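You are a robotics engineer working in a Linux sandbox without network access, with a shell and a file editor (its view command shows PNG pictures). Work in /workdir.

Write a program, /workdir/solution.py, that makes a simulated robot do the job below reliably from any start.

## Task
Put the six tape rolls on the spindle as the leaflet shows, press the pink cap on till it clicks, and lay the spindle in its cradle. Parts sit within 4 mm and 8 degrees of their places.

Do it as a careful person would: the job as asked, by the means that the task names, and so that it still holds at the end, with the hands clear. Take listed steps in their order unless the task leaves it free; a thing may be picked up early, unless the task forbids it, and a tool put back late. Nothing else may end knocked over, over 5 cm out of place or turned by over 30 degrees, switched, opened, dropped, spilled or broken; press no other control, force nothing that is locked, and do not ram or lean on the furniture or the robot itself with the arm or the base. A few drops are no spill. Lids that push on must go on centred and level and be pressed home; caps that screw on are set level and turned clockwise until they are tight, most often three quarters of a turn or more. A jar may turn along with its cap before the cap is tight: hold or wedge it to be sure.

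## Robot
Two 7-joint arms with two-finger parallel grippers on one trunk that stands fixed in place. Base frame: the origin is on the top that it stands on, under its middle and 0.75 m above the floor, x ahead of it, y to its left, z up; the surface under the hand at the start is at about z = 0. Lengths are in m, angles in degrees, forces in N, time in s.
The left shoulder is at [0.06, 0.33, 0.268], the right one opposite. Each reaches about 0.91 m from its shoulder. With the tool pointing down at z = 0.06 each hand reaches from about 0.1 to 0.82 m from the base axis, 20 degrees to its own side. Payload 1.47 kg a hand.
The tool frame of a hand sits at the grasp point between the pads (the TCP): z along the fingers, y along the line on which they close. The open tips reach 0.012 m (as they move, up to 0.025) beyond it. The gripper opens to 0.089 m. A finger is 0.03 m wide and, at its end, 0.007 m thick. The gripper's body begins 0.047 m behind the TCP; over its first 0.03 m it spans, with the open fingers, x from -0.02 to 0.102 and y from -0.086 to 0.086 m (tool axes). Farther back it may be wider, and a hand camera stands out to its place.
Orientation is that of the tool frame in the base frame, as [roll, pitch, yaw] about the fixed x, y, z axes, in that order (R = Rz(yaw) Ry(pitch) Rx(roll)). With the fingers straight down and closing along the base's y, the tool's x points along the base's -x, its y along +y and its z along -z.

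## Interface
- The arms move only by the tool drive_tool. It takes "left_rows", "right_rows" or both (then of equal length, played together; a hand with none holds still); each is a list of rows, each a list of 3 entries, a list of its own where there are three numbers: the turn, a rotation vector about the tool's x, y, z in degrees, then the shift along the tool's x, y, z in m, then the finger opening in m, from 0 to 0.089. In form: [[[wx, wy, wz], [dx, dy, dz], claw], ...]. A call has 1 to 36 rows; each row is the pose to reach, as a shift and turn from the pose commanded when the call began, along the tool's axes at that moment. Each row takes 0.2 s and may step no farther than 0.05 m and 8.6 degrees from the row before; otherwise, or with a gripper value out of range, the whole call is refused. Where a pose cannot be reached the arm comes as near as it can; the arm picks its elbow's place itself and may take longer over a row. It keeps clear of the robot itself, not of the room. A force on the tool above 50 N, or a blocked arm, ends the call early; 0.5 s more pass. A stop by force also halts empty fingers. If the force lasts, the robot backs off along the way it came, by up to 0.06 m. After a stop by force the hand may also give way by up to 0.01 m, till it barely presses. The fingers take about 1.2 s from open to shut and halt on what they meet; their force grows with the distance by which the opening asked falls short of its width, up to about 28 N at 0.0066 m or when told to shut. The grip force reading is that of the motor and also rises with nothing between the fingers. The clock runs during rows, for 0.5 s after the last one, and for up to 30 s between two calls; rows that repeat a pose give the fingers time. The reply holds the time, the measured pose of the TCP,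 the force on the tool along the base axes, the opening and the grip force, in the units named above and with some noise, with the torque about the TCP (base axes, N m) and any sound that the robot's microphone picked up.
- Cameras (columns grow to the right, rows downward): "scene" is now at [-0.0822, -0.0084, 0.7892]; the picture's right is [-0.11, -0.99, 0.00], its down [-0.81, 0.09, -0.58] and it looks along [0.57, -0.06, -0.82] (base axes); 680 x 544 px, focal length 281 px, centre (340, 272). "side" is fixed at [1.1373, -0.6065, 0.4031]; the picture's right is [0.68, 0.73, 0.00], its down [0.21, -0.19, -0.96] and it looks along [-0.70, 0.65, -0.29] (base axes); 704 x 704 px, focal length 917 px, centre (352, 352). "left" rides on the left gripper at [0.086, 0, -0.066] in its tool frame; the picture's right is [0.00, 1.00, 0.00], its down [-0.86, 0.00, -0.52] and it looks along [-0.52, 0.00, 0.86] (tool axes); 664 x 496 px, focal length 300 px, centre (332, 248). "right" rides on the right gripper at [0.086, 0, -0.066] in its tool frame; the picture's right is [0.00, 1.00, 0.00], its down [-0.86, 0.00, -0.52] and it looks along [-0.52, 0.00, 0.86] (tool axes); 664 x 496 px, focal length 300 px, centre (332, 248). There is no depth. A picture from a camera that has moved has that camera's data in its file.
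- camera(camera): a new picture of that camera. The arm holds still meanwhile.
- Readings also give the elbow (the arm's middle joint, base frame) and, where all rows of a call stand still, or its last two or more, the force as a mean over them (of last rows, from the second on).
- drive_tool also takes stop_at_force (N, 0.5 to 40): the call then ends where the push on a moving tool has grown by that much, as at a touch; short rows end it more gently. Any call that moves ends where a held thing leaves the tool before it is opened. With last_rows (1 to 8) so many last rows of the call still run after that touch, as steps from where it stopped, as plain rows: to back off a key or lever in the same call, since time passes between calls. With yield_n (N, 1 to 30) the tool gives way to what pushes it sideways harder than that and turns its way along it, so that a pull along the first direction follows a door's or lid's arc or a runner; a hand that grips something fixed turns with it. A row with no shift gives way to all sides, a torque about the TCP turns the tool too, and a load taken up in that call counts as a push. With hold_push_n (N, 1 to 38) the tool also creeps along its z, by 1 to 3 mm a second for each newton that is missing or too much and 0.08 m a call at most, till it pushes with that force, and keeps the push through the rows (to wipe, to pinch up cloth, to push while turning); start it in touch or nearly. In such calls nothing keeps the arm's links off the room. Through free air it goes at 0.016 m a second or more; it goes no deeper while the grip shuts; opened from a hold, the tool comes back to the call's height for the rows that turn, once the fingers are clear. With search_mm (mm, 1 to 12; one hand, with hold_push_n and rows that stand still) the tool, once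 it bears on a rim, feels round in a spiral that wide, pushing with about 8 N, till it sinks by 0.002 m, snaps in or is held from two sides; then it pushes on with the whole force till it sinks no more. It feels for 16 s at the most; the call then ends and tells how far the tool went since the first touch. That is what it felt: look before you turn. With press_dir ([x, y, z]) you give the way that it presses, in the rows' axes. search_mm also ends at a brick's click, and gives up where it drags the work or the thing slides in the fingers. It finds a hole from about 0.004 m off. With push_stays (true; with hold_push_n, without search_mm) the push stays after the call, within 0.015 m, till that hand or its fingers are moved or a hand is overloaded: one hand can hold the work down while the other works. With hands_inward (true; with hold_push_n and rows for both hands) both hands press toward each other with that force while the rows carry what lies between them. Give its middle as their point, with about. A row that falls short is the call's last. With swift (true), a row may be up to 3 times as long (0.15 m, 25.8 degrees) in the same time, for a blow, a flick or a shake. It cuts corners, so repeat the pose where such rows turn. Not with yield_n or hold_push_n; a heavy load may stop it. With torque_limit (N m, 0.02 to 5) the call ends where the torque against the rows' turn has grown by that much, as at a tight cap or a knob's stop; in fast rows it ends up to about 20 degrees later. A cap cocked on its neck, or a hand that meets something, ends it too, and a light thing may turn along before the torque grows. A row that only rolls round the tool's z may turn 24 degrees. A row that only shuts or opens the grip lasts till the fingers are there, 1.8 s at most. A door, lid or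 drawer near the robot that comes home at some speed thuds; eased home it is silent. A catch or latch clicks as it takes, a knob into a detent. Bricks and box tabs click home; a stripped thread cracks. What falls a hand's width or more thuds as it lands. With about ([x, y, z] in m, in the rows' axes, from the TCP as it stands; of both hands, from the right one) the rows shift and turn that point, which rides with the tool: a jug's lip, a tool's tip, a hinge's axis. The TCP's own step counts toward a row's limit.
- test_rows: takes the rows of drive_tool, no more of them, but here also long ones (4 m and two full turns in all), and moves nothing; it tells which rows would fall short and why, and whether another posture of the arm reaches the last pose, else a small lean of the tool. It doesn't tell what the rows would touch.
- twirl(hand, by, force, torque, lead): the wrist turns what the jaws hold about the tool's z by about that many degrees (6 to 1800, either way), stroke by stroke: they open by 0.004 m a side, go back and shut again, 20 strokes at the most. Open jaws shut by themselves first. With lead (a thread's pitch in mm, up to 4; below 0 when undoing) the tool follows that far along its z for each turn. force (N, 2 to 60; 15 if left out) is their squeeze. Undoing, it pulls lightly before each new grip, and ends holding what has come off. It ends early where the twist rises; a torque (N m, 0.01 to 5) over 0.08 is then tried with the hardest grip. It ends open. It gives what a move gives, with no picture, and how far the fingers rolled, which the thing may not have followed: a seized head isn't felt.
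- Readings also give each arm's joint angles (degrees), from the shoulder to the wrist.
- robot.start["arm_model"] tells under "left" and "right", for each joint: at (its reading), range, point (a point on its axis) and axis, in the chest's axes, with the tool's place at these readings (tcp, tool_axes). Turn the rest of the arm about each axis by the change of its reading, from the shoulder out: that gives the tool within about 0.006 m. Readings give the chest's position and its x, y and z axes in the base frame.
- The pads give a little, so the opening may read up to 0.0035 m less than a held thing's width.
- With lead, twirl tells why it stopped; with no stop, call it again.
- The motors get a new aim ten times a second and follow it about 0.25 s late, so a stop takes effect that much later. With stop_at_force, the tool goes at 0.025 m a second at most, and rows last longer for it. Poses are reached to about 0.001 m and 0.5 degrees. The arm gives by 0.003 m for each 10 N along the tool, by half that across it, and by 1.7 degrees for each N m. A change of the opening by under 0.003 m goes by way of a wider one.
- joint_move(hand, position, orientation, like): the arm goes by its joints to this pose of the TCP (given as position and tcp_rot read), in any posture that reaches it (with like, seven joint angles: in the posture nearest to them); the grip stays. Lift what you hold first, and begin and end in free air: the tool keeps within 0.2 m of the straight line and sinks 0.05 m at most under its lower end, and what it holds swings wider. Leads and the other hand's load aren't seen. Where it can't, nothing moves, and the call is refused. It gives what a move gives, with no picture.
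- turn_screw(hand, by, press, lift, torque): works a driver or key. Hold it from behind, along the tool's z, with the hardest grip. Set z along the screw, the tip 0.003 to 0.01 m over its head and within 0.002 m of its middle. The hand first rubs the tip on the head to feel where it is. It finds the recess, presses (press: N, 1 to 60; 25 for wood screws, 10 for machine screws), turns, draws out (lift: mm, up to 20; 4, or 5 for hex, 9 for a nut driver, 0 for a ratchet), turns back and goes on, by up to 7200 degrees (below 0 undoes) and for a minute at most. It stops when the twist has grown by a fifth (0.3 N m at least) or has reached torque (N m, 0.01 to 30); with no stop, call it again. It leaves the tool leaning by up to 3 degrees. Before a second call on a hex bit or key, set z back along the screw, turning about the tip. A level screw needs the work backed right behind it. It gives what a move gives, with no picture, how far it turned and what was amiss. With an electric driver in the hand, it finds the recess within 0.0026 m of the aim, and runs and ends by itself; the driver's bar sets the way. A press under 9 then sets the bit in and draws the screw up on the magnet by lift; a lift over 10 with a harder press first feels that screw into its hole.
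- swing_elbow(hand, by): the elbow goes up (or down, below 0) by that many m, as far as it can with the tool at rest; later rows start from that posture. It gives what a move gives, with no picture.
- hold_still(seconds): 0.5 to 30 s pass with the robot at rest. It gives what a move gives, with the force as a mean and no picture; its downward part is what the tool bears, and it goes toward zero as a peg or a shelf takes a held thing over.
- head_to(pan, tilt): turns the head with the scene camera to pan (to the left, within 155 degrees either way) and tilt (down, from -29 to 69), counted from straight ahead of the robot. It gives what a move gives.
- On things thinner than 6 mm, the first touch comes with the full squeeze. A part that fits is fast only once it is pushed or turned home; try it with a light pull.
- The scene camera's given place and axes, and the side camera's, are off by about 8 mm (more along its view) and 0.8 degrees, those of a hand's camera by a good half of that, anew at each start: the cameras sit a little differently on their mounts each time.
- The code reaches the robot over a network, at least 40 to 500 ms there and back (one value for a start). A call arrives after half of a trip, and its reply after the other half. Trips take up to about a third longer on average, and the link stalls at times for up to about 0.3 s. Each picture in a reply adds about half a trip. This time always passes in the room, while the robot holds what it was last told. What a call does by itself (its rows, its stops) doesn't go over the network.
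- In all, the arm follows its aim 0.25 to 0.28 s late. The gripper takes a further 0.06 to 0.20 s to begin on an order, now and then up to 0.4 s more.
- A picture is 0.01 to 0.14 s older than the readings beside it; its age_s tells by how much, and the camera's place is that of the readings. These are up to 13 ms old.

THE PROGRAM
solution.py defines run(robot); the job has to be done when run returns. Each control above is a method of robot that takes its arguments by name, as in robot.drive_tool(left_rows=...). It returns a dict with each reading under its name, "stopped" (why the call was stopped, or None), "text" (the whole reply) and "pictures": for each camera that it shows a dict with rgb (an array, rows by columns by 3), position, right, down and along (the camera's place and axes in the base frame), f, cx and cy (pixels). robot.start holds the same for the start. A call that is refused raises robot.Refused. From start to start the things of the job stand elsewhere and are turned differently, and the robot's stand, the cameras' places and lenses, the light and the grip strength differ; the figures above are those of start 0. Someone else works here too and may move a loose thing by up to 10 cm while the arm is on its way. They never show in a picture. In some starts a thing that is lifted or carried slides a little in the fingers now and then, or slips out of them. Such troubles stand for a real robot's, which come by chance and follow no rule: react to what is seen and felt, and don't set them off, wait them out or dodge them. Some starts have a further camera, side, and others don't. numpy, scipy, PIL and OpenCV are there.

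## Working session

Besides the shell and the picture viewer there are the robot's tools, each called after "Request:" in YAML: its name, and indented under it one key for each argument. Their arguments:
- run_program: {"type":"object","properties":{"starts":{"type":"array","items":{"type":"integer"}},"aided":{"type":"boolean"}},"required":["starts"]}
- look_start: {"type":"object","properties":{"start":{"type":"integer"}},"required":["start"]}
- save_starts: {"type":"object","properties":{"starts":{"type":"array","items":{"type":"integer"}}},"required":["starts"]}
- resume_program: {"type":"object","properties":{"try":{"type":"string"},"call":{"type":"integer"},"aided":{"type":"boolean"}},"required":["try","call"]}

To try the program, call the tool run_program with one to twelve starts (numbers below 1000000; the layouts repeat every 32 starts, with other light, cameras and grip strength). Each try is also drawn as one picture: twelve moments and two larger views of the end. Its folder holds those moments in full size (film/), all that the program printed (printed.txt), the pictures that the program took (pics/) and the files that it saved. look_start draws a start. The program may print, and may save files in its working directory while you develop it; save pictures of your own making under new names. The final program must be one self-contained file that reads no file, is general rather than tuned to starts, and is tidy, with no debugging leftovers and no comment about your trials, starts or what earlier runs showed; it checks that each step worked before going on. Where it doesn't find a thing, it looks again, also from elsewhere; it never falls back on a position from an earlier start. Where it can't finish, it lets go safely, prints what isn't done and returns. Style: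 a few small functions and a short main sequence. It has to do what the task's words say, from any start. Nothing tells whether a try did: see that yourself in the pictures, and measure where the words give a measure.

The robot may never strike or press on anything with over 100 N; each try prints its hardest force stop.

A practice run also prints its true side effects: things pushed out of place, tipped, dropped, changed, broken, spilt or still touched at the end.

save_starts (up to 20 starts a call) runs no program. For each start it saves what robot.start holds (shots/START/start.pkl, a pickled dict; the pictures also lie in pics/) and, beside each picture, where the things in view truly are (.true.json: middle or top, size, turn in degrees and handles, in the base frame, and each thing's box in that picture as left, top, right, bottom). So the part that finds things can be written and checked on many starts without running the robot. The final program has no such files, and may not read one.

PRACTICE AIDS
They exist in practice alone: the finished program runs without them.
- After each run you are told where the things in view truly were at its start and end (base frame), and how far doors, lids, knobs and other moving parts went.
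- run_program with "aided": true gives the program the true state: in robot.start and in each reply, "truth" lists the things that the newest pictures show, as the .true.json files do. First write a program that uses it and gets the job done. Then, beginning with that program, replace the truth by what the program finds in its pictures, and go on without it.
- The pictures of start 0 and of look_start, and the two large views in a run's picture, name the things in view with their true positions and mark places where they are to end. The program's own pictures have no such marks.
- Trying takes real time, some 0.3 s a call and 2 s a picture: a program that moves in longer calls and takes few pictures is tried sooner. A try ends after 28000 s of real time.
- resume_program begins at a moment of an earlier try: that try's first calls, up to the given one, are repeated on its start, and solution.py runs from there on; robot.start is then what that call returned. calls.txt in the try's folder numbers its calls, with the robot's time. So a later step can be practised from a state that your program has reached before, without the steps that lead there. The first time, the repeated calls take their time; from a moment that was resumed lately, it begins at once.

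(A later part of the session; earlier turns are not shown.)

View /workdir/pics/m.png

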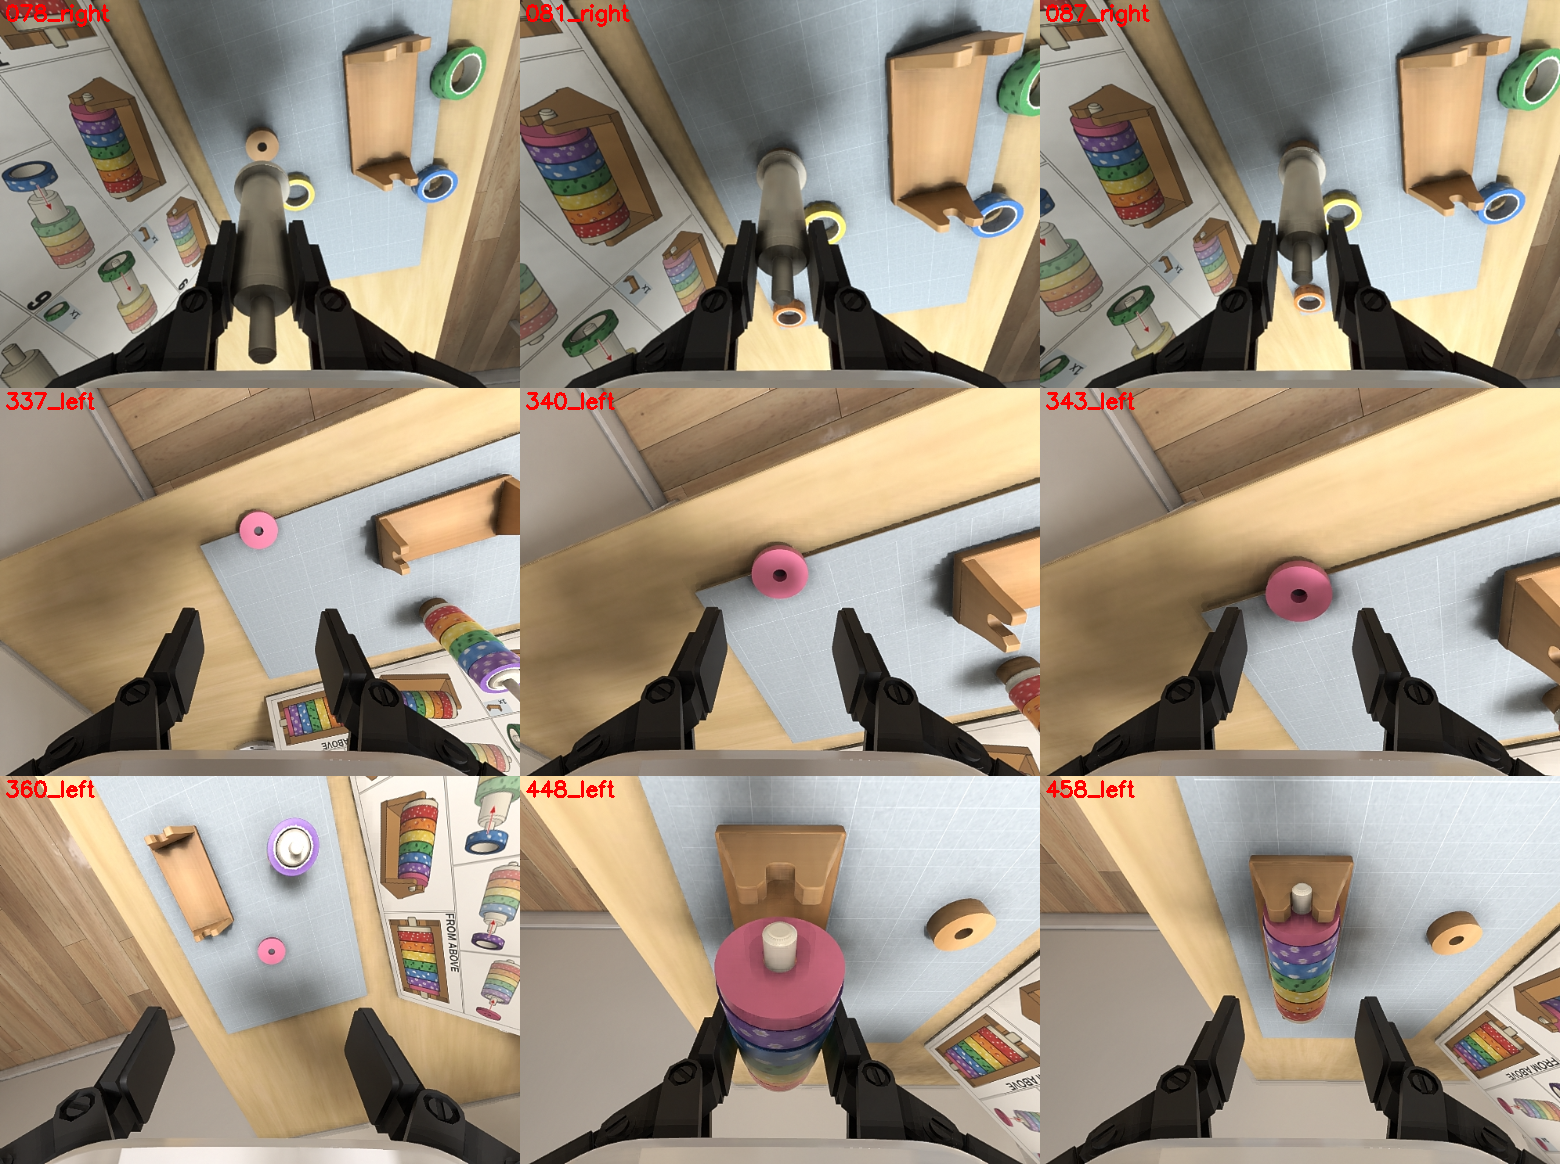

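View /workdir/pics/m2.png

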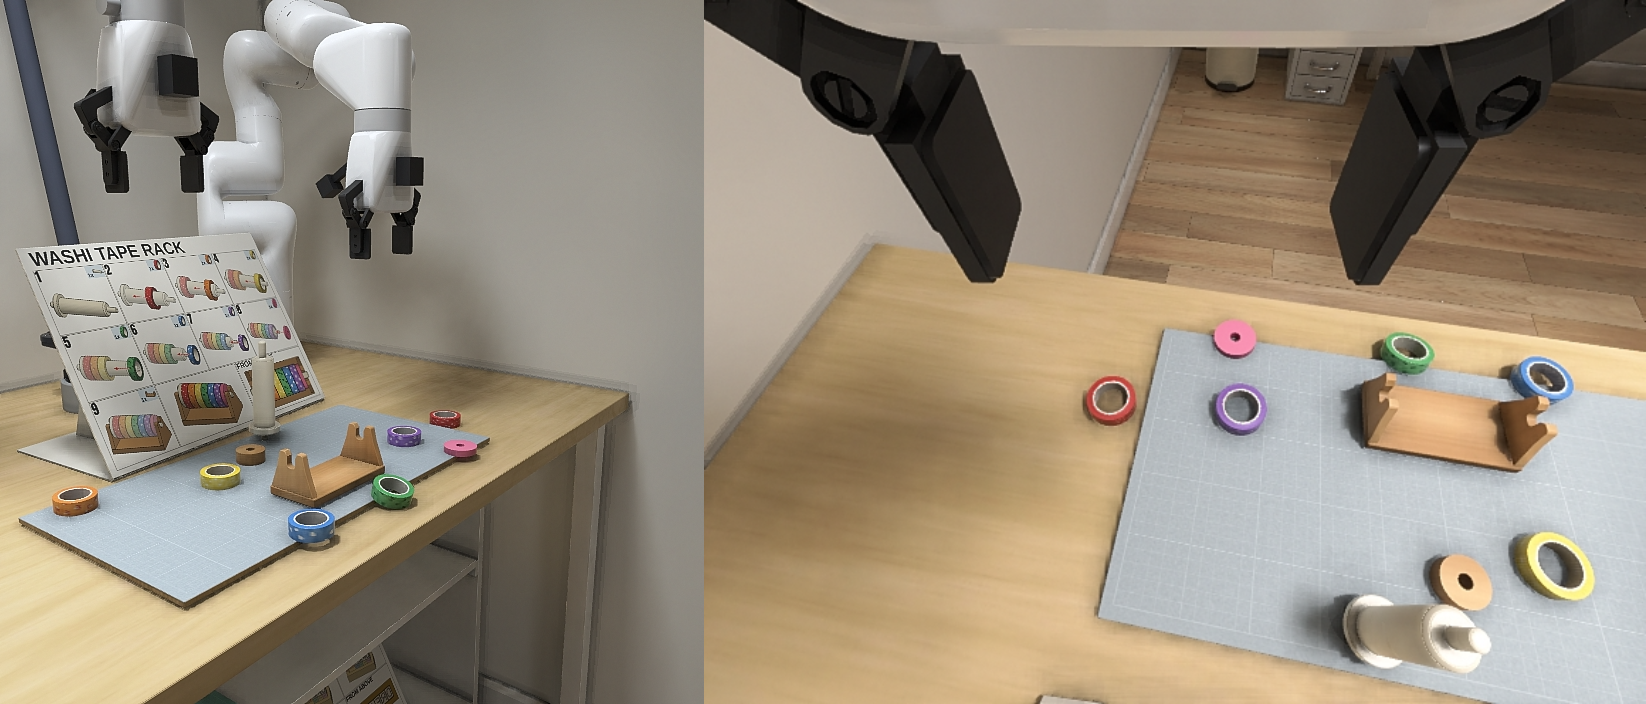

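Request:
run_program:
  starts: [129,130,132,133,135,136,138,139,141,142]

```text
start 129: the program ran to its end; ended at 625 s after 315 calls; force stops 0; side effects: none; picture: runs/028_start129/film.png
truly, at the start (base frame, m): wooden cradle middle [0.556, -0.018, 0.036], turned -142.0 degrees; tape spindle middle [0.27, -0.174, 0.054], turned -65.0 degrees; red tape roll middle [0.415, 0.283, 0.013], turned -146.0 degrees; orange tape roll middle [0.369, -0.07, 0.016], turned 100.0 degrees; yellow tape roll middle [0.403, 0.115, 0.016], turned 151.0 degrees; green tape roll middle [0.524, -0.236, 0.016], turned 15.0 degrees; blue tape roll middle [0.492, -0.168, 0.016], turned -14.0 degrees; purple tape roll middle [0.492, 0.24, 0.016], turned -40.0 degrees; end cap middle [0.587, 0.138, 0.01], turned 179.0 degrees; rack leaflet middle [0.173, 0.031, 0.133], turned 91.0 degrees; tape board middle [0.45, 0.01, 0.012], turned 90.0 degrees
truly, at the end (base frame, m): wooden cradle middle [0.556, -0.018, 0.036], turned -142.0 degrees; tape spindle middle [0.556, -0.019, 0.052], turned -53.0 degrees; red tape roll middle [0.586, 0.004, 0.051], turned 127.0 degrees; orange tape roll middle [0.574, -0.005, 0.051], turned 127.0 degrees; yellow tape roll middle [0.561, -0.015, 0.051], turned 127.0 degrees; green tape roll middle [0.549, -0.024, 0.051], turned -53.0 degrees; blue tape roll middle [0.537, -0.033, 0.051], turned -53.0 degrees; purple tape roll middle [0.525, -0.042, 0.051], turned -52.0 degrees; end cap middle [0.516, -0.049, 0.052], turned 127.0 degrees

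start 130: the program ran to its end; ended at 622 s after 317 calls; force stops 0; side effects: none; picture: runs/028_start130/film.png
truly, at the start (base frame, m): wooden cradle middle [0.544, -0.057, 0.036], turned -77.0 degrees; tape spindle middle [0.586, -0.285, 0.067], turned 133.0 degrees; red tape roll middle [0.324, 0.012, 0.016], turned 36.0 degrees; orange tape roll middle [0.456, -0.033, 0.016], turned -18.0 degrees; yellow tape roll middle [0.565, 0.251, 0.008], turned 3.0 degrees; green tape roll middle [0.413, -0.134, 0.016], turned -120.0 degrees; blue tape roll middle [0.401, 0.116, 0.016], turned 49.0 degrees; purple tape roll middle [0.37, 0.246, 0.008], turned 88.0 degrees; end cap middle [0.519, 0.083, 0.012], turned 146.0 degrees; rack leaflet middle [0.175, -0.04, 0.133], turned 90.0 degrees; tape board middle [0.45, -0.04, 0.012], turned 90.0 degrees
truly, at the end (base frame, m): wooden cradle middle [0.544, -0.057, 0.036], turned -77.0 degrees; tape spindle middle [0.544, -0.056, 0.052], turned 13.0 degrees; red tape roll middle [0.553, -0.094, 0.051], turned -167.0 degrees; orange tape roll middle [0.55, -0.079, 0.051], turned -166.0 degrees; yellow tape roll middle [0.546, -0.064, 0.051], turned -167.0 degrees; green tape roll middle [0.543, -0.048, 0.051], turned 13.0 degrees; blue tape roll middle [0.539, -0.033, 0.051], turned -167.0 degrees; purple tape roll middle [0.536, -0.019, 0.051], turned -167.0 degrees; end cap middle [0.533, -0.008, 0.052], turned 13.0 degrees; tape board middle [0.45, -0.04, 0.012], turned 90.0 degrees

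start 132: the program ran to its end; ended at 593 s after 319 calls; force stops 0; side effects: none; picture: runs/028_start132/film.png
truly, at the start (base frame, m): wooden cradle middle [0.468, -0.036, 0.036], turned 69.0 degrees; tape spindle middle [0.43, -0.316, 0.067], turned -24.0 degrees; red tape roll middle [0.602, 0.03, 0.012], turned 13.0 degrees; orange tape roll middle [0.389, 0.097, 0.016], turned -128.0 degrees; yellow tape roll middle [0.345, 0.171, 0.016], turned 20.0 degrees; green tape roll middle [0.571, -0.26, 0.016], turned 19.0 degrees; blue tape roll middle [0.463, -0.24, 0.016], turned -22.0 degrees; purple tape roll middle [0.584, -0.096, 0.015], turned 40.0 degrees; end cap middle [0.309, -0.099, 0.009], turned 83.0 degrees; tape board middle [0.45, -0.04, 0.012], turned 90.0 degrees; rack leaflet middle [0.175, -0.04, 0.133], turned 90.0 degrees
truly, at the end (base frame, m): wooden cradle middle [0.468, -0.036, 0.036], turned 69.0 degrees; tape spindle middle [0.468, -0.035, 0.052], turned 159.0 degrees; red tape roll middle [0.454, -0.071, 0.051], turned 159.0 degrees; orange tape roll middle [0.46, -0.056, 0.051], turned -21.0 degrees; yellow tape roll middle [0.465, -0.042, 0.051], turned 159.0 degrees; green tape roll middle [0.47, -0.027, 0.051], turned 159.0 degrees; blue tape roll middle [0.476, -0.013, 0.051], turned 159.0 degrees; purple tape roll middle [0.481, 0.001, 0.051], turned 159.0 degrees; end cap middle [0.486, 0.011, 0.052], turned 159.0 degrees; tape board middle [0.45, -0.04, 0.012], turned 90.0 degrees

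start 133: the program ran to its end; ended at 594 s after 315 calls; force stops 0; side effects: none; picture: runs/028_start133/film.png
truly, at the start (base frame, m): wooden cradle middle [0.588, 0.042, 0.034], turned 108.0 degrees; tape spindle middle [0.34, 0.025, 0.075], turned -115.0 degrees; red tape roll middle [0.57, 0.2, 0.016], turned 127.0 degrees; orange tape roll middle [0.438, -0.007, 0.016], turned 17.0 degrees; yellow tape roll middle [0.458, 0.302, 0.016], turned 143.0 degrees; green tape roll middle [0.536, -0.195, 0.016], turned 158.0 degrees; blue tape roll middle [0.366, -0.172, 0.016], turned 147.0 degrees; purple tape roll middle [0.591, 0.298, 0.013], turned 101.0 degrees; end cap middle [0.356, 0.122, 0.012], turned 27.0 degrees; tape board middle [0.45, 0.06, 0.012], turned 90.0 degrees; rack leaflet middle [0.182, 0.037, 0.133], turned 94.0 degrees
truly, at the end (base frame, m): wooden cradle middle [0.588, 0.042, 0.034], turned 108.0 degrees; tape spindle middle [0.591, 0.041, 0.05], turned 17.0 degrees; red tape roll middle [0.58, 0.078, 0.05], turned -163.0 degrees; orange tape roll middle [0.584, 0.063, 0.05], turned -141.0 degrees; yellow tape roll middle [0.588, 0.049, 0.049], turned -166.0 degrees; green tape roll middle [0.594, 0.033, 0.049], turned 21.0 degrees; blue tape roll middle [0.598, 0.019, 0.048], turned 19.0 degrees; purple tape roll middle [0.603, 0.005, 0.047], turned -163.0 degrees; end cap middle [0.606, -0.006, 0.048], turned -151.0 degrees; tape board middle [0.45, 0.06, 0.012], turned 90.0 degrees

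start 135: the program ran to its end; ended at 707 s after 377 calls; force stops 0; side effects: none; picture: runs/028_start135/film.png
truly, at the start (base frame, m): wooden cradle middle [0.459, 0.079, 0.036], turned 178.0 degrees; tape spindle middle [0.591, -0.02, 0.067], turned -13.0 degrees; red tape roll middle [0.427, 0.255, 0.008], turned 92.0 degrees; orange tape roll middle [0.613, -0.137, 0.008], turned 155.0 degrees; yellow tape roll middle [0.412, -0.123, 0.016], turned 131.0 degrees; green tape roll middle [0.417, -0.271, 0.016], turned -51.0 degrees; blue tape roll middle [0.501, -0.169, 0.016], turned 42.0 degrees; purple tape roll middle [0.349, 0.177, 0.016], turned -155.0 degrees; end cap middle [0.448, 0.166, 0.012], turned -72.0 degrees; tape board middle [0.45, -0.04, 0.012], turned 90.0 degrees; rack leaflet middle [0.186, -0.039, 0.133], turned 92.0 degrees
truly, at the end (base frame, m): wooden cradle middle [0.459, 0.079, 0.036], turned 178.0 degrees; tape spindle middle [0.458, 0.078, 0.052], turned -92.0 degrees; red tape roll middle [0.497, 0.077, 0.051], turned -92.0 degrees; orange tape roll middle [0.481, 0.077, 0.051], turned -93.0 degrees; yellow tape roll middle [0.466, 0.078, 0.051], turned 87.0 degrees; green tape roll middle [0.45, 0.079, 0.051], turned -92.0 degrees; blue tape roll middle [0.435, 0.079, 0.051], turned 88.0 degrees; purple tape roll middle [0.42, 0.08, 0.051], turned -92.0 degrees; end cap middle [0.408, 0.08, 0.052], turned -92.0 degrees; tape board middle [0.45, -0.04, 0.012], turned 90.0 degrees
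Setback: the pink cap is not in the fingers.

start 136: the program ran to its end; ended at 745 s after 338 calls; force stops 0; side effects: none; picture: runs/028_start136/film.png
truly, at the start (base frame, m): wooden cradle middle [0.548, 0.122, 0.036], turned -82.0 degrees; tape spindle middle [0.562, 0.329, 0.067], turned -108.0 degrees; red tape roll middle [0.447, 0.325, 0.014], turned -100.0 degrees; orange tape roll middle [0.397, -0.168, 0.016], turned -136.0 degrees; yellow tape roll middle [0.431, 0.054, 0.016], turned 148.0 degrees; green tape roll middle [0.602, -0.244, 0.008], turned -145.0 degrees; blue tape roll middle [0.558, -0.074, 0.016], turned 159.0 degrees; purple tape roll middle [0.424, 0.163, 0.016], turned -97.0 degrees; end cap middle [0.581, -0.003, 0.012], turned -94.0 degrees; rack leaflet middle [0.176, -0.019, 0.133], turned 92.0 degrees; tape board middle [0.45, 0.06, 0.012], turned 90.0 degrees
truly, at the end (base frame, m): wooden cradle middle [0.548, 0.122, 0.036], turned -82.0 degrees; tape spindle middle [0.548, 0.121, 0.052], turned 8.0 degrees; red tape roll middle [0.543, 0.159, 0.051], turned 8.0 degrees; orange tape roll middle [0.544, 0.144, 0.051], turned 8.0 degrees; yellow tape roll middle [0.547, 0.128, 0.051], turned 9.0 degrees; green tape roll middle [0.549, 0.113, 0.051], turned 9.0 degrees; blue tape roll middle [0.551, 0.098, 0.051], turned 8.0 degrees; purple tape roll middle [0.554, 0.083, 0.051], turned 8.0 degrees; end cap middle [0.555, 0.072, 0.052], turned -172.0 degrees; tape board middle [0.45, 0.06, 0.012], turned 90.0 degrees

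start 138: the program ran to its end; ended at 615 s after 316 calls; force stops 0; side effects: none; picture: runs/028_start138/film.png
truly, at the start (base frame, m): wooden cradle middle [0.361, -0.046, 0.036], turned 57.0 degrees; tape spindle middle [0.591, 0.075, 0.067], turned 73.0 degrees; red tape roll middle [0.595, 0.247, 0.012], turned -163.0 degrees; orange tape roll middle [0.337, -0.162, 0.016], turned -142.0 degrees; yellow tape roll middle [0.35, 0.244, 0.016], turned -60.0 degrees; green tape roll middle [0.529, -0.013, 0.016], turned -1.0 degrees; blue tape roll middle [0.606, -0.014, 0.008], turned -109.0 degrees; purple tape roll middle [0.469, 0.216, 0.016], turned 146.0 degrees; end cap middle [0.316, 0.128, 0.011], turned 25.0 degrees; tape board middle [0.45, 0.06, 0.012], turned 90.0 degrees; rack leaflet middle [0.175, 0.06, 0.133], turned 90.0 degrees
truly, at the end (base frame, m): wooden cradle middle [0.361, -0.046, 0.036], turned 57.0 degrees; tape spindle middle [0.361, -0.045, 0.052], turned 147.0 degrees; red tape roll middle [0.34, -0.077, 0.051], turned 147.0 degrees; orange tape roll middle [0.349, -0.064, 0.051], turned -33.0 degrees; yellow tape roll middle [0.357, -0.051, 0.051], turned -33.0 degrees; green tape roll middle [0.366, -0.038, 0.051], turned -33.0 degrees; blue tape roll middle [0.374, -0.026, 0.051], turned -33.0 degrees; purple tape roll middle [0.382, -0.013, 0.051], turned 147.0 degrees; end cap middle [0.389, -0.004, 0.052], turned -33.0 degrees; tape board middle [0.45, 0.06, 0.012], turned 90.0 degrees

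start 139: the program ran to its end; ended at 613 s after 315 calls; force stops 0; side effects: none; picture: runs/028_start139/film.png
truly, at the start (base frame, m): wooden cradle middle [0.562, 0.191, 0.035], turned -179.0 degrees; tape spindle middle [0.346, 0.062, 0.075], turned 48.0 degrees; red tape roll middle [0.543, 0.296, 0.016], turned -49.0 degrees; orange tape roll middle [0.499, -0.007, 0.016], turned 19.0 degrees; yellow tape roll middle [0.458, 0.063, 0.016], turned 93.0 degrees; green tape roll middle [0.608, -0.17, 0.008], turned 143.0 degrees; blue tape roll middle [0.47, -0.184, 0.016], turned -165.0 degrees; purple tape roll middle [0.606, 0.028, 0.008], turned -126.0 degrees; end cap middle [0.611, -0.092, 0.004], turned -131.0 degrees; rack leaflet middle [0.187, 0.03, 0.133], turned 89.0 degrees; tape board middle [0.45, 0.06, 0.012], turned 90.0 degrees
truly, at the end (base frame, m): wooden cradle middle [0.562, 0.191, 0.035], turned -179.0 degrees; tape spindle middle [0.564, 0.191, 0.05], turned 79.0 degrees; red tape roll middle [0.602, 0.191, 0.048], turned -95.0 degrees; orange tape roll middle [0.586, 0.191, 0.049], turned -88.0 degrees; yellow tape roll middle [0.57, 0.191, 0.049], turned 89.0 degrees; green tape roll middle [0.555, 0.191, 0.05], turned 92.0 degrees; blue tape roll middle [0.54, 0.19, 0.05], turned -99.0 degrees; purple tape roll middle [0.525, 0.191, 0.051], turned 118.0 degrees; end cap middle [0.514, 0.19, 0.052], turned -126.0 degrees; tape board middle [0.45, 0.06, 0.012], turned 90.0 degrees

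start 141: the program ran to its end; ended at 644 s after 316 calls; force stops 0; side effects: none; picture: runs/028_start141/film.png
truly, at the start (base frame, m): wooden cradle middle [0.566, -0.071, 0.036], turned -55.0 degrees; tape spindle middle [0.4, -0.002, 0.075], turned -161.0 degrees; red tape roll middle [0.405, 0.219, 0.016], turned 179.0 degrees; orange tape roll middle [0.343, -0.142, 0.016], turned 46.0 degrees; yellow tape roll middle [0.405, 0.15, 0.016], turned 175.0 degrees; green tape roll middle [0.459, -0.242, 0.016], turned 36.0 degrees; blue tape roll middle [0.565, 0.044, 0.016], turned -43.0 degrees; purple tape roll middle [0.459, -0.157, 0.016], turned -90.0 degrees; end cap middle [0.314, 0.066, 0.01], turned 3.0 degrees; tape board middle [0.45, -0.04, 0.012], turned 90.0 degrees; rack leaflet middle [0.175, -0.04, 0.133], turned 90.0 degrees
truly, at the end (base frame, m): wooden cradle middle [0.566, -0.071, 0.036], turned -55.0 degrees; tape spindle middle [0.567, -0.071, 0.052], turned 35.0 degrees; red tape roll middle [0.589, -0.103, 0.051], turned 35.0 degrees; orange tape roll middle [0.579, -0.089, 0.051], turned -145.0 degrees; yellow tape roll middle [0.571, -0.077, 0.051], turned 35.0 degrees; green tape roll middle [0.562, -0.064, 0.051], turned -145.0 degrees; blue tape roll middle [0.553, -0.052, 0.051], turned -145.0 degrees; purple tape roll middle [0.545, -0.039, 0.051], turned -145.0 degrees; end cap middle [0.538, -0.03, 0.052], turned -145.0 degrees; tape board middle [0.45, -0.04, 0.012], turned 90.0 degrees

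start 142: the program ran to its end; ended at 600 s after 320 calls; force stops 0; side effects: none; picture: runs/028_start142/film.png
truly, at the start (base frame, m): wooden cradle middle [0.486, -0.131, 0.036], turned -86.0 degrees; tape spindle middle [0.556, -0.376, 0.067], turned -154.0 degrees; red tape roll middle [0.627, 0.066, 0.008], turned -66.0 degrees; orange tape roll middle [0.464, 0.0, 0.016], turned 121.0 degrees; yellow tape roll middle [0.593, -0.162, 0.013], turned 145.0 degrees; green tape roll middle [0.397, -0.243, 0.016], turned 88.0 degrees; blue tape roll middle [0.48, -0.415, 0.008], turned -4.0 degrees; purple tape roll middle [0.611, -0.017, 0.008], turned -163.0 degrees; end cap middle [0.37, -0.319, 0.012], turned 21.0 degrees; rack leaflet middle [0.179, -0.009, 0.133], turned 88.0 degrees; tape board middle [0.45, -0.09, 0.012], turned 90.0 degrees
truly, at the end (base frame, m): wooden cradle middle [0.486, -0.131, 0.036], turned -86.0 degrees; tape spindle middle [0.487, -0.132, 0.052], turned 4.0 degrees; red tape roll middle [0.489, -0.17, 0.051], turned -176.0 degrees; orange tape roll middle [0.488, -0.154, 0.051], turned 4.0 degrees; yellow tape roll middle [0.487, -0.138, 0.051], turned 4.0 degrees; green tape roll middle [0.486, -0.123, 0.051], turned 4.0 degrees; blue tape roll middle [0.485, -0.108, 0.051], turned -176.0 degrees; purple tape roll middle [0.484, -0.093, 0.051], turned 4.0 degrees; end cap middle [0.483, -0.082, 0.052], turned -176.0 degrees; tape board middle [0.45, -0.09, 0.012], turned 90.0 degrees
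```

Request:
run_program:
  starts: [144,145,147,148,150,152,153,155,156,158]

```text
start 144: the program ran to its end; ended at 983 s after 517 calls; force stops 0; side effects: none; picture: runs/029_start144/film.png
truly, at the start (base frame, m): wooden cradle middle [0.596, 0.05, 0.033], turned 97.0 degrees; tape spindle middle [0.605, -0.094, 0.067], turned 68.0 degrees; red tape roll middle [0.351, 0.295, 0.016], turned -179.0 degrees; orange tape roll middle [0.314, -0.016, 0.014], turned 124.0 degrees; yellow tape roll middle [0.586, 0.328, 0.012], turned 88.0 degrees; green tape roll middle [0.594, -0.168, 0.012], turned -58.0 degrees; blue tape roll middle [0.397, -0.184, 0.016], turned -9.0 degrees; purple tape roll middle [0.411, -0.014, 0.016], turned 138.0 degrees; end cap middle [0.534, -0.095, 0.012], turned -163.0 degrees; rack leaflet middle [0.175, 0.06, 0.133], turned 90.0 degrees; tape board middle [0.45, 0.06, 0.012], turned 90.0 degrees
truly, at the end (base frame, m): wooden cradle middle [0.596, 0.05, 0.033], turned 97.0 degrees; tape spindle middle [0.599, 0.05, 0.048], turned -173.0 degrees; red tape roll middle [0.595, 0.088, 0.048], turned 7.0 degrees; orange tape roll middle [0.597, 0.073, 0.047], turned 7.0 degrees; yellow tape roll middle [0.598, 0.057, 0.047], turned -173.0 degrees; green tape roll middle [0.6, 0.042, 0.047], turned 6.0 degrees; blue tape roll middle [0.602, 0.027, 0.047], turned 5.0 degrees; purple tape roll middle [0.603, 0.012, 0.047], turned -174.0 degrees; end cap middle [0.605, 0.0, 0.048], turned 7.0 degrees; tape board middle [0.45, 0.06, 0.012], turned 90.0 degrees
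Setback: the spindle is not in the fingers.
Setback: no hand can get at the spindle.
Setback: no hand can get at the spindle.
Setback: no hand can get at the spindle.

start 145: the program ran to its end; ended at 704 s after 317 calls; force stops 0; side effects: none; picture: runs/029_start145/film.png
truly, at the start (base frame, m): wooden cradle middle [0.485, -0.056, 0.036], turned 72.0 degrees; tape spindle middle [0.443, -0.32, 0.067], turned -164.0 degrees; red tape roll middle [0.526, 0.306, 0.008], turned 97.0 degrees; orange tape roll middle [0.352, -0.216, 0.016], turned -40.0 degrees; yellow tape roll middle [0.587, -0.005, 0.014], turned -121.0 degrees; green tape roll middle [0.574, -0.306, 0.013], turned 2.0 degrees; blue tape roll middle [0.347, -0.128, 0.016], turned 51.0 degrees; purple tape roll middle [0.314, -0.042, 0.014], turned -78.0 degrees; end cap middle [0.488, -0.245, 0.012], turned 75.0 degrees; tape board middle [0.45, -0.04, 0.012], turned 90.0 degrees; rack leaflet middle [0.171, -0.057, 0.133], turned 91.0 degrees
truly, at the end (base frame, m): wooden cradle middle [0.485, -0.056, 0.036], turned 72.0 degrees; tape spindle middle [0.485, -0.057, 0.052], turned -18.0 degrees; red tape roll middle [0.497, -0.02, 0.051], turned 162.0 degrees; orange tape roll middle [0.492, -0.035, 0.051], turned -18.0 degrees; yellow tape roll middle [0.487, -0.05, 0.051], turned -18.0 degrees; green tape roll middle [0.483, -0.065, 0.051], turned -18.0 degrees; blue tape roll middle [0.478, -0.079, 0.051], turned 162.0 degrees; purple tape roll middle [0.473, -0.093, 0.051], turned -18.0 degrees; end cap middle [0.47, -0.105, 0.052], turned 162.0 degrees; tape board middle [0.45, -0.04, 0.012], turned 90.0 degrees

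start 147: the program ran to its end; ended at 643 s after 318 calls; force stops 0; side effects: none; picture: runs/029_start147/film.png
truly, at the start (base frame, m): wooden cradle middle [0.368, 0.176, 0.036], turned -165.0 degrees; tape spindle middle [0.314, -0.158, 0.067], turned 47.0 degrees; red tape roll middle [0.532, 0.224, 0.014], turned -108.0 degrees; orange tape roll middle [0.515, -0.045, 0.016], turned -38.0 degrees; yellow tape roll middle [0.491, -0.149, 0.016], turned 54.0 degrees; green tape roll middle [0.562, -0.278, 0.016], turned -145.0 degrees; blue tape roll middle [0.406, -0.278, 0.016], turned -160.0 degrees; purple tape roll middle [0.596, 0.013, 0.012], turned 13.0 degrees; end cap middle [0.608, 0.128, 0.004], turned -33.0 degrees; tape board middle [0.45, -0.04, 0.012], turned 90.0 degrees; rack leaflet middle [0.175, -0.04, 0.133], turned 90.0 degrees
truly, at the end (base frame, m): wooden cradle middle [0.368, 0.176, 0.036], turned -165.0 degrees; tape spindle middle [0.368, 0.176, 0.052], turned -75.0 degrees; red tape roll middle [0.331, 0.166, 0.051], turned -75.0 degrees; orange tape roll middle [0.346, 0.17, 0.051], turned 105.0 degrees; yellow tape roll middle [0.362, 0.175, 0.051], turned -74.0 degrees; green tape roll middle [0.376, 0.179, 0.051], turned 106.0 degrees; blue tape roll middle [0.391, 0.183, 0.051], turned -74.0 degrees; purple tape roll middle [0.406, 0.187, 0.051], turned 105.0 degrees; end cap middle [0.417, 0.19, 0.052], turned 105.0 degrees; tape board middle [0.45, -0.04, 0.012], turned 90.0 degrees

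start 148: the program ran to its end; ended at 753 s after 318 calls; force stops 0; side effects: none; picture: runs/029_start148/film.png
truly, at the start (base frame, m): wooden cradle middle [0.516, -0.04, 0.036], turned 90.0 degrees; tape spindle middle [0.468, -0.18, 0.075], turned 17.0 degrees; red tape roll middle [0.353, 0.091, 0.016], turned -164.0 degrees; orange tape roll middle [0.342, -0.118, 0.016], turned 122.0 degrees; yellow tape roll middle [0.595, 0.047, 0.012], turned -90.0 degrees; green tape roll middle [0.611, -0.248, 0.008], turned -2.0 degrees; blue tape roll middle [0.611, -0.09, 0.008], turned -35.0 degrees; purple tape roll middle [0.448, 0.198, 0.016], turned 30.0 degrees; end cap middle [0.582, 0.176, 0.012], turned -66.0 degrees; tape board middle [0.45, -0.04, 0.012], turned 90.0 degrees; rack leaflet middle [0.186, -0.035, 0.133], turned 92.0 degrees
truly, at the end (base frame, m): wooden cradle middle [0.516, -0.04, 0.036], turned 90.0 degrees; tape spindle middle [0.517, -0.04, 0.052], turned 0.0 degrees; red tape roll middle [0.517, -0.002, 0.051], turned 180.0 degrees; orange tape roll middle [0.517, -0.017, 0.051], turned -180.0 degrees; yellow tape roll middle [0.517, -0.033, 0.051], turned 0.0 degrees; green tape roll middle [0.516, -0.049, 0.051], turned 0.0 degrees; blue tape roll middle [0.517, -0.064, 0.051], turned 0.0 degrees; purple tape roll middle [0.517, -0.079, 0.051], turned 0.0 degrees; end cap middle [0.516, -0.09, 0.052], turned 0.0 degrees; tape board middle [0.45, -0.04, 0.012], turned 90.0 degrees

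start 150: the program ran to its end; ended at 713 s after 340 calls; force stops 0; side effects: none; picture: runs/029_start150/film.png
truly, at the start (base frame, m): wooden cradle middle [0.549, 0.133, 0.035], turned -10.0 degrees; tape spindle middle [0.41, 0.282, 0.075], turned 76.0 degrees; red tape roll middle [0.389, 0.147, 0.016], turned -33.0 degrees; orange tape roll middle [0.422, -0.195, 0.016], turned 115.0 degrees; yellow tape roll middle [0.336, 0.057, 0.016], turned -66.0 degrees; green tape roll middle [0.47, -0.07, 0.016], turned 111.0 degrees; blue tape roll middle [0.555, -0.053, 0.016], turned -47.0 degrees; purple tape roll middle [0.483, 0.399, 0.008], turned -65.0 degrees; end cap middle [0.6, 0.239, 0.008], turned 30.0 degrees; rack leaflet middle [0.177, 0.02, 0.133], turned 91.0 degrees; tape board middle [0.45, 0.06, 0.012], turned 90.0 degrees
truly, at the end (base frame, m): wooden cradle middle [0.549, 0.133, 0.035], turned -10.0 degrees; tape spindle middle [0.549, 0.134, 0.051], turned 81.0 degrees; red tape roll middle [0.587, 0.127, 0.049], turned 57.0 degrees; orange tape roll middle [0.572, 0.13, 0.049], turned -101.0 degrees; yellow tape roll middle [0.556, 0.132, 0.05], turned 80.0 degrees; green tape roll middle [0.541, 0.135, 0.05], turned 86.0 degrees; blue tape roll middle [0.526, 0.138, 0.05], turned -95.0 degrees; purple tape roll middle [0.511, 0.14, 0.051], turned -97.0 degrees; end cap middle [0.5, 0.142, 0.052], turned 80.0 degrees; tape board middle [0.45, 0.06, 0.012], turned 90.0 degrees

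start 152: the program ran to its end; ended at 682 s after 342 calls; force stops 0; side effects: none; picture: runs/029_start152/film.png
truly, at the start (base frame, m): wooden cradle middle [0.361, 0.088, 0.036], turned 157.0 degrees; tape spindle middle [0.606, -0.156, 0.067], turned -29.0 degrees; red tape roll middle [0.531, 0.14, 0.016], turned 83.0 degrees; orange tape roll middle [0.597, -0.249, 0.012], turned 66.0 degrees; yellow tape roll middle [0.374, 0.212, 0.016], turned 30.0 degrees; green tape roll middle [0.485, -0.333, 0.008], turned -118.0 degrees; blue tape roll middle [0.338, -0.163, 0.016], turned -123.0 degrees; purple tape roll middle [0.556, 0.303, 0.008], turned 99.0 degrees; end cap middle [0.54, 0.073, 0.012], turned 104.0 degrees; tape board middle [0.45, -0.04, 0.012], turned 90.0 degrees; rack leaflet middle [0.175, -0.04, 0.133], turned 90.0 degrees
truly, at the end (base frame, m): wooden cradle middle [0.361, 0.088, 0.036], turned 157.0 degrees; tape spindle middle [0.362, 0.088, 0.052], turned 67.0 degrees; red tape roll middle [0.327, 0.103, 0.051], turned -113.0 degrees; orange tape roll middle [0.341, 0.097, 0.051], turned -113.0 degrees; yellow tape roll middle [0.356, 0.091, 0.051], turned 67.0 degrees; green tape roll middle [0.37, 0.085, 0.051], turned 67.0 degrees; blue tape roll middle [0.384, 0.079, 0.051], turned 67.0 degrees; purple tape roll middle [0.398, 0.073, 0.051], turned 67.0 degrees; end cap middle [0.408, 0.069, 0.052], turned -113.0 degrees; tape board middle [0.45, -0.04, 0.012], turned 90.0 degrees

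start 153: the program ran to its end; ended at 616 s after 317 calls; force stops 0; side effects: none; picture: runs/029_start153/film.png
truly, at the start (base frame, m): wooden cradle middle [0.56, -0.029, 0.036], turned 130.0 degrees; tape spindle middle [0.48, 0.272, 0.075], turned 45.0 degrees; red tape roll middle [0.331, 0.275, 0.016], turned 81.0 degrees; orange tape roll middle [0.515, -0.212, 0.013], turned 67.0 degrees; yellow tape roll middle [0.56, 0.288, 0.016], turned -117.0 degrees; green tape roll middle [0.443, -0.218, 0.012], turned -1.0 degrees; blue tape roll middle [0.354, 0.137, 0.016], turned 67.0 degrees; purple tape roll middle [0.459, 0.354, 0.008], turned 124.0 degrees; end cap middle [0.553, 0.089, 0.012], turned -148.0 degrees; tape board middle [0.45, 0.06, 0.012], turned 90.0 degrees; rack leaflet middle [0.196, -0.003, 0.133], turned 87.0 degrees
truly, at the end (base frame, m): wooden cradle middle [0.56, -0.029, 0.036], turned 130.0 degrees; tape spindle middle [0.56, -0.028, 0.052], turned 39.0 degrees; red tape roll middle [0.584, -0.058, 0.051], turned 39.0 degrees; orange tape roll middle [0.575, -0.046, 0.051], turned -141.0 degrees; yellow tape roll middle [0.564, -0.034, 0.051], turned -141.0 degrees; green tape roll middle [0.554, -0.022, 0.051], turned 40.0 degrees; blue tape roll middle [0.545, -0.01, 0.051], turned 40.0 degrees; purple tape roll middle [0.535, 0.002, 0.051], turned 39.0 degrees; end cap middle [0.528, 0.01, 0.052], turned -141.0 degrees; tape board middle [0.45, 0.06, 0.012], turned 90.0 degrees

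start 155: the program ran to its end; ended at 606 s after 318 calls; force stops 0; side effects: none; picture: runs/029_start155/film.png
truly, at the start (base frame, m): wooden cradle middle [0.551, 0.065, 0.036], turned -58.0 degrees; tape spindle middle [0.504, 0.346, 0.067], turned -40.0 degrees; red tape roll middle [0.605, 0.182, 0.008], turned 154.0 degrees; orange tape roll middle [0.316, 0.067, 0.015], turned 172.0 degrees; yellow tape roll middle [0.404, 0.237, 0.016], turned -57.0 degrees; green tape roll middle [0.438, -0.171, 0.016], turned 35.0 degrees; blue tape roll middle [0.565, -0.067, 0.016], turned -124.0 degrees; purple tape roll middle [0.315, 0.278, 0.014], turned -135.0 degrees; end cap middle [0.601, 0.3, 0.004], turned 23.0 degrees; tape board middle [0.45, 0.06, 0.012], turned 90.0 degrees; rack leaflet middle [0.174, 0.011, 0.133], turned 92.0 degrees
truly, at the end (base frame, m): wooden cradle middle [0.551, 0.065, 0.036], turned -57.0 degrees; tape spindle middle [0.55, 0.066, 0.052], turned -147.0 degrees; red tape roll middle [0.571, 0.033, 0.051], turned -147.0 degrees; orange tape roll middle [0.563, 0.046, 0.051], turned 33.0 degrees; yellow tape roll middle [0.554, 0.06, 0.051], turned -147.0 degrees; green tape roll middle [0.546, 0.073, 0.051], turned 33.0 degrees; blue tape roll middle [0.538, 0.086, 0.051], turned -147.0 degrees; purple tape roll middle [0.529, 0.098, 0.051], turned 33.0 degrees; end cap middle [0.523, 0.108, 0.052], turned 33.0 degrees; tape board middle [0.45, 0.06, 0.012], turned 90.0 degrees

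start 156: the program ran to its end; ended at 640 s after 334 calls; force stops 0; side effects: none; picture: runs/029_start156/film.png
truly, at the start (base frame, m): wooden cradle middle [0.532, -0.057, 0.036], turned 90.0 degrees; tape spindle middle [0.6, 0.052, 0.067], turned 131.0 degrees; red tape roll middle [0.572, 0.158, 0.016], turned -23.0 degrees; orange tape roll middle [0.4, -0.291, 0.016], turned 41.0 degrees; yellow tape roll middle [0.329, 0.031, 0.016], turned 129.0 degrees; green tape roll middle [0.551, -0.275, 0.016], turned 122.0 degrees; blue tape roll middle [0.635, -0.169, 0.008], turned -25.0 degrees; purple tape roll middle [0.369, -0.082, 0.016], turned 172.0 degrees; end cap middle [0.546, -0.184, 0.012], turned -73.0 degrees; rack leaflet middle [0.178, 0.019, 0.133], turned 91.0 degrees; tape board middle [0.45, -0.04, 0.012], turned 90.0 degrees
truly, at the end (base frame, m): wooden cradle middle [0.532, -0.057, 0.036], turned 90.0 degrees; tape spindle middle [0.532, -0.058, 0.052], turned 180.0 degrees; red tape roll middle [0.532, -0.019, 0.051], turned 0.0 degrees; orange tape roll middle [0.532, -0.034, 0.051], turned 180.0 degrees; yellow tape roll middle [0.532, -0.051, 0.051], turned 180.0 degrees; green tape roll middle [0.532, -0.066, 0.051], turned 180.0 degrees; blue tape roll middle [0.532, -0.081, 0.051], turned 180.0 degrees; purple tape roll middle [0.532, -0.096, 0.051], turned 180.0 degrees; end cap middle [0.531, -0.108, 0.052], turned 0.0 degrees; tape board middle [0.45, -0.04, 0.012], turned 90.0 degrees

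start 158: the program ran to its end; ended at 687 s after 321 calls; force stops 0; side effects: none; picture: runs/029_start158/film.png
truly, at the start (base frame, m): wooden cradle middle [0.556, -0.035, 0.036], turned 56.0 degrees; tape spindle middle [0.5, -0.227, 0.075], turned 76.0 degrees; red tape roll middle [0.571, 0.251, 0.008], turned -6.0 degrees; orange tape roll middle [0.515, -0.148, 0.016], turned 98.0 degrees; yellow tape roll middle [0.344, 0.107, 0.016], turned 11.0 degrees; green tape roll middle [0.341, -0.174, 0.016], turned 1.0 degrees; blue tape roll middle [0.548, -0.331, 0.008], turned 138.0 degrees; purple tape roll middle [0.48, 0.155, 0.016], turned -103.0 degrees; end cap middle [0.43, 0.229, 0.01], turned 76.0 degrees; rack leaflet middle [0.18, 0.02, 0.133], turned 91.0 degrees; tape board middle [0.45, -0.04, 0.012], turned 90.0 degrees
truly, at the end (base frame, m): wooden cradle middle [0.556, -0.035, 0.036], turned 56.0 degrees; tape spindle middle [0.555, -0.035, 0.052], turned 146.0 degrees; red tape roll middle [0.577, -0.003, 0.051], turned 146.0 degrees; orange tape roll middle [0.568, -0.015, 0.051], turned -34.0 degrees; yellow tape roll middle [0.56, -0.028, 0.051], turned 146.0 degrees; green tape roll middle [0.551, -0.041, 0.051], turned 146.0 degrees; blue tape roll middle [0.543, -0.054, 0.051], turned -34.0 degrees; purple tape roll middle [0.534, -0.067, 0.051], turned -34.0 degrees; end cap middle [0.527, -0.076, 0.052], turned 146.0 degrees; tape board middle [0.45, -0.04, 0.012], turned 90.0 degrees
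```

```bash
cd /workdir/runs/029_start144; ls pics | grep png | tr '\n' ' ' | cut -c1-1400; echo; cd ../028_start135;  ls pics | grep png | tr '\n' ' ' | cut -c900-1900; md5sum /workdir/solution.py /workdir/runs/02[789]*/solution.py | cut -c1-32 | sort | uniq -c
```

```text
000_left.png 000_right.png 000_scene.png 000_side.png 014_left.png 017_left.png 021_left.png 024_left.png 028_left.png 033_left.png 039_right.png 043_right.png 046_right.png 050_right.png 053_right.png 058_right.png 062_right.png 066_right.png 069_right.png 086_left.png 089_left.png 093_left.png 096_left.png 099_left.png 104_left.png 110_right.png 113_right.png 117_right.png 120_right.png 123_right.png 128_right.png 136_left.png 140_left.png 143_left.png 146_left.png 150_left.png 153_left.png 158_right.png 162_right.png 165_right.png 168_right.png 171_right.png 175_right.png 183_left.png 186_left.png 190_left.png 193_left.png 196_left.png 200_left.png 206_right.png 209_right.png 212_right.png 215_right.png 218_right.png 223_right.png 231_left.png 234_left.png 237_left.png 240_left.png 244_left.png 248_left.png 253_right.png 256_right.png 259_right.png 263_right.png 266_right.png 270_right.png 274_left.png 277_left.png 280_left.png 287_left.png 291_left.png 296_left.png 301_left.png 306_left.png 311_left.png 315_left.png 318_left.png 321_left.png 329_left.png 332_left.png 337_left.png 342_left.png 346_left.png 349_left.png 352_left.png 360_left.png 363_left.png 368_left.png 372_left.png 379_left.png 382_left.png 385_left.png 392_left.png 396_left.png 401_left.png 405_left.png 409_left.png 412_left.png 416_left.png 423_left.png 426_left.png 431_left.png 435_left.png 441_right.png

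left.png 301_left.png 304_left.png 318_left.png 321_left.png 324_left.png 327_left.png 330_left.png 335_left.png 340_right.png 343_right.png 346_right.png 349_right.png 352_right.png 356_right.png 360_left.png 363_left.png 366_left.png 373_left.png 376_left.png 382_left.png 387_left.png 392_left.png 396_left.png 399_left.png 406_left.png 409_left.png 415_left.png 419_left.png 
     33 ebee7765307043d5748af6d86cc0da49
```

View /workdir/runs/029_start144/film.png

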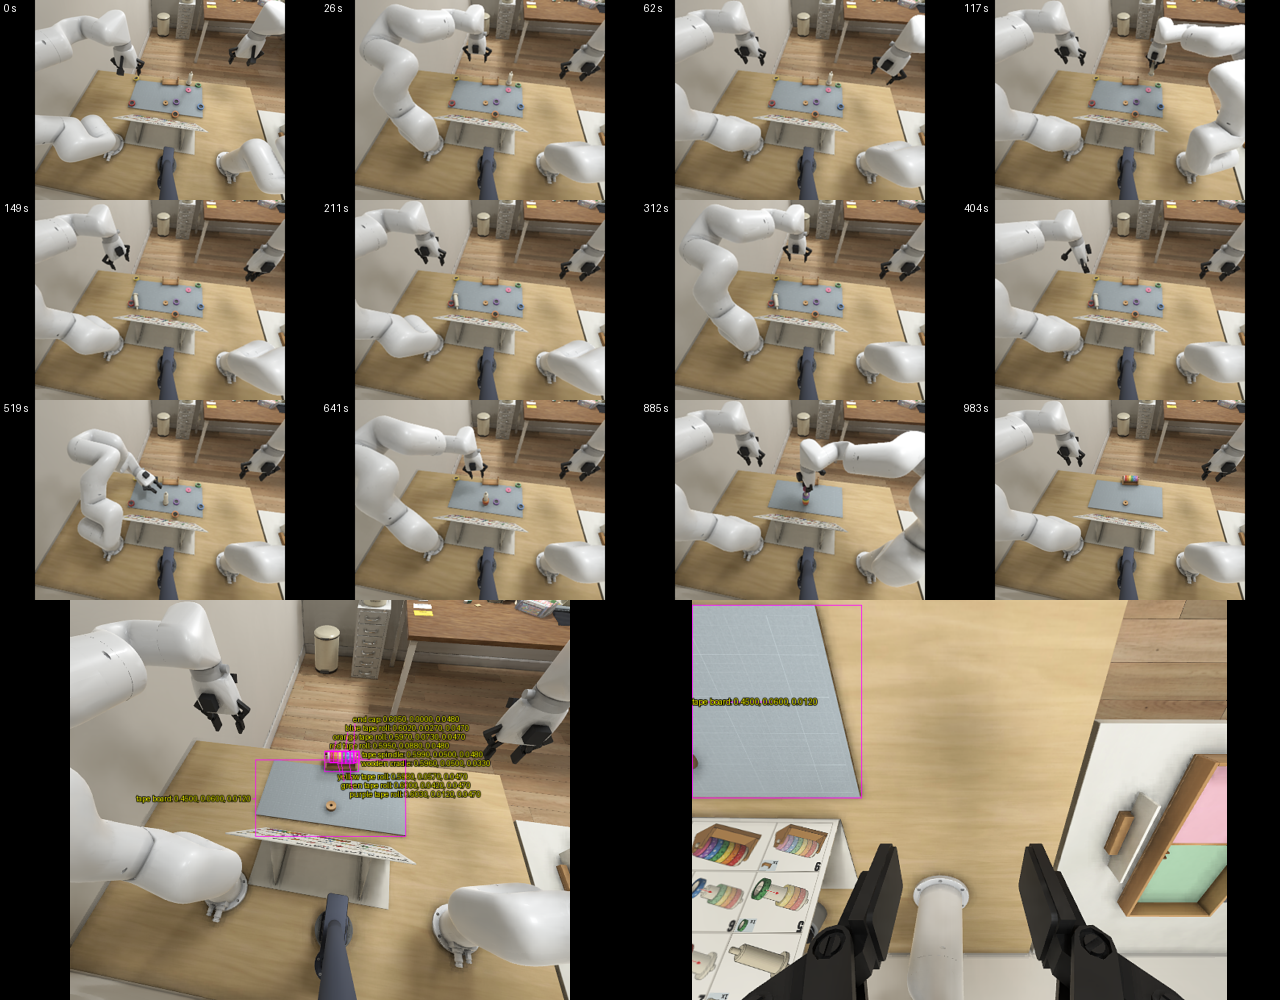

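```bash
cd /workdir/runs; python3 -c "
import cv2, numpy as np
names=[('029_start144',n) for n in ['069_right','099_left','277_left']]+[('028_start135',n) for n in ['304_left','321_left','419_left']]
ims=[]
for r,n in names:
    im=cv2.imread(f'{r}/pics/{n}.png'); im=cv2.resize(im,(520,388)); cv2.putText(im,r[-3:]+' '+n,(5,20),0,0.7,(0,0,255),2); ims.append(im)
cv2.imwrite('/workdir/pics/m.png',np.vstack([np.hstack(ims[i:i+3]) for i in (0,3)]))
"
```

```text
(no output)
```

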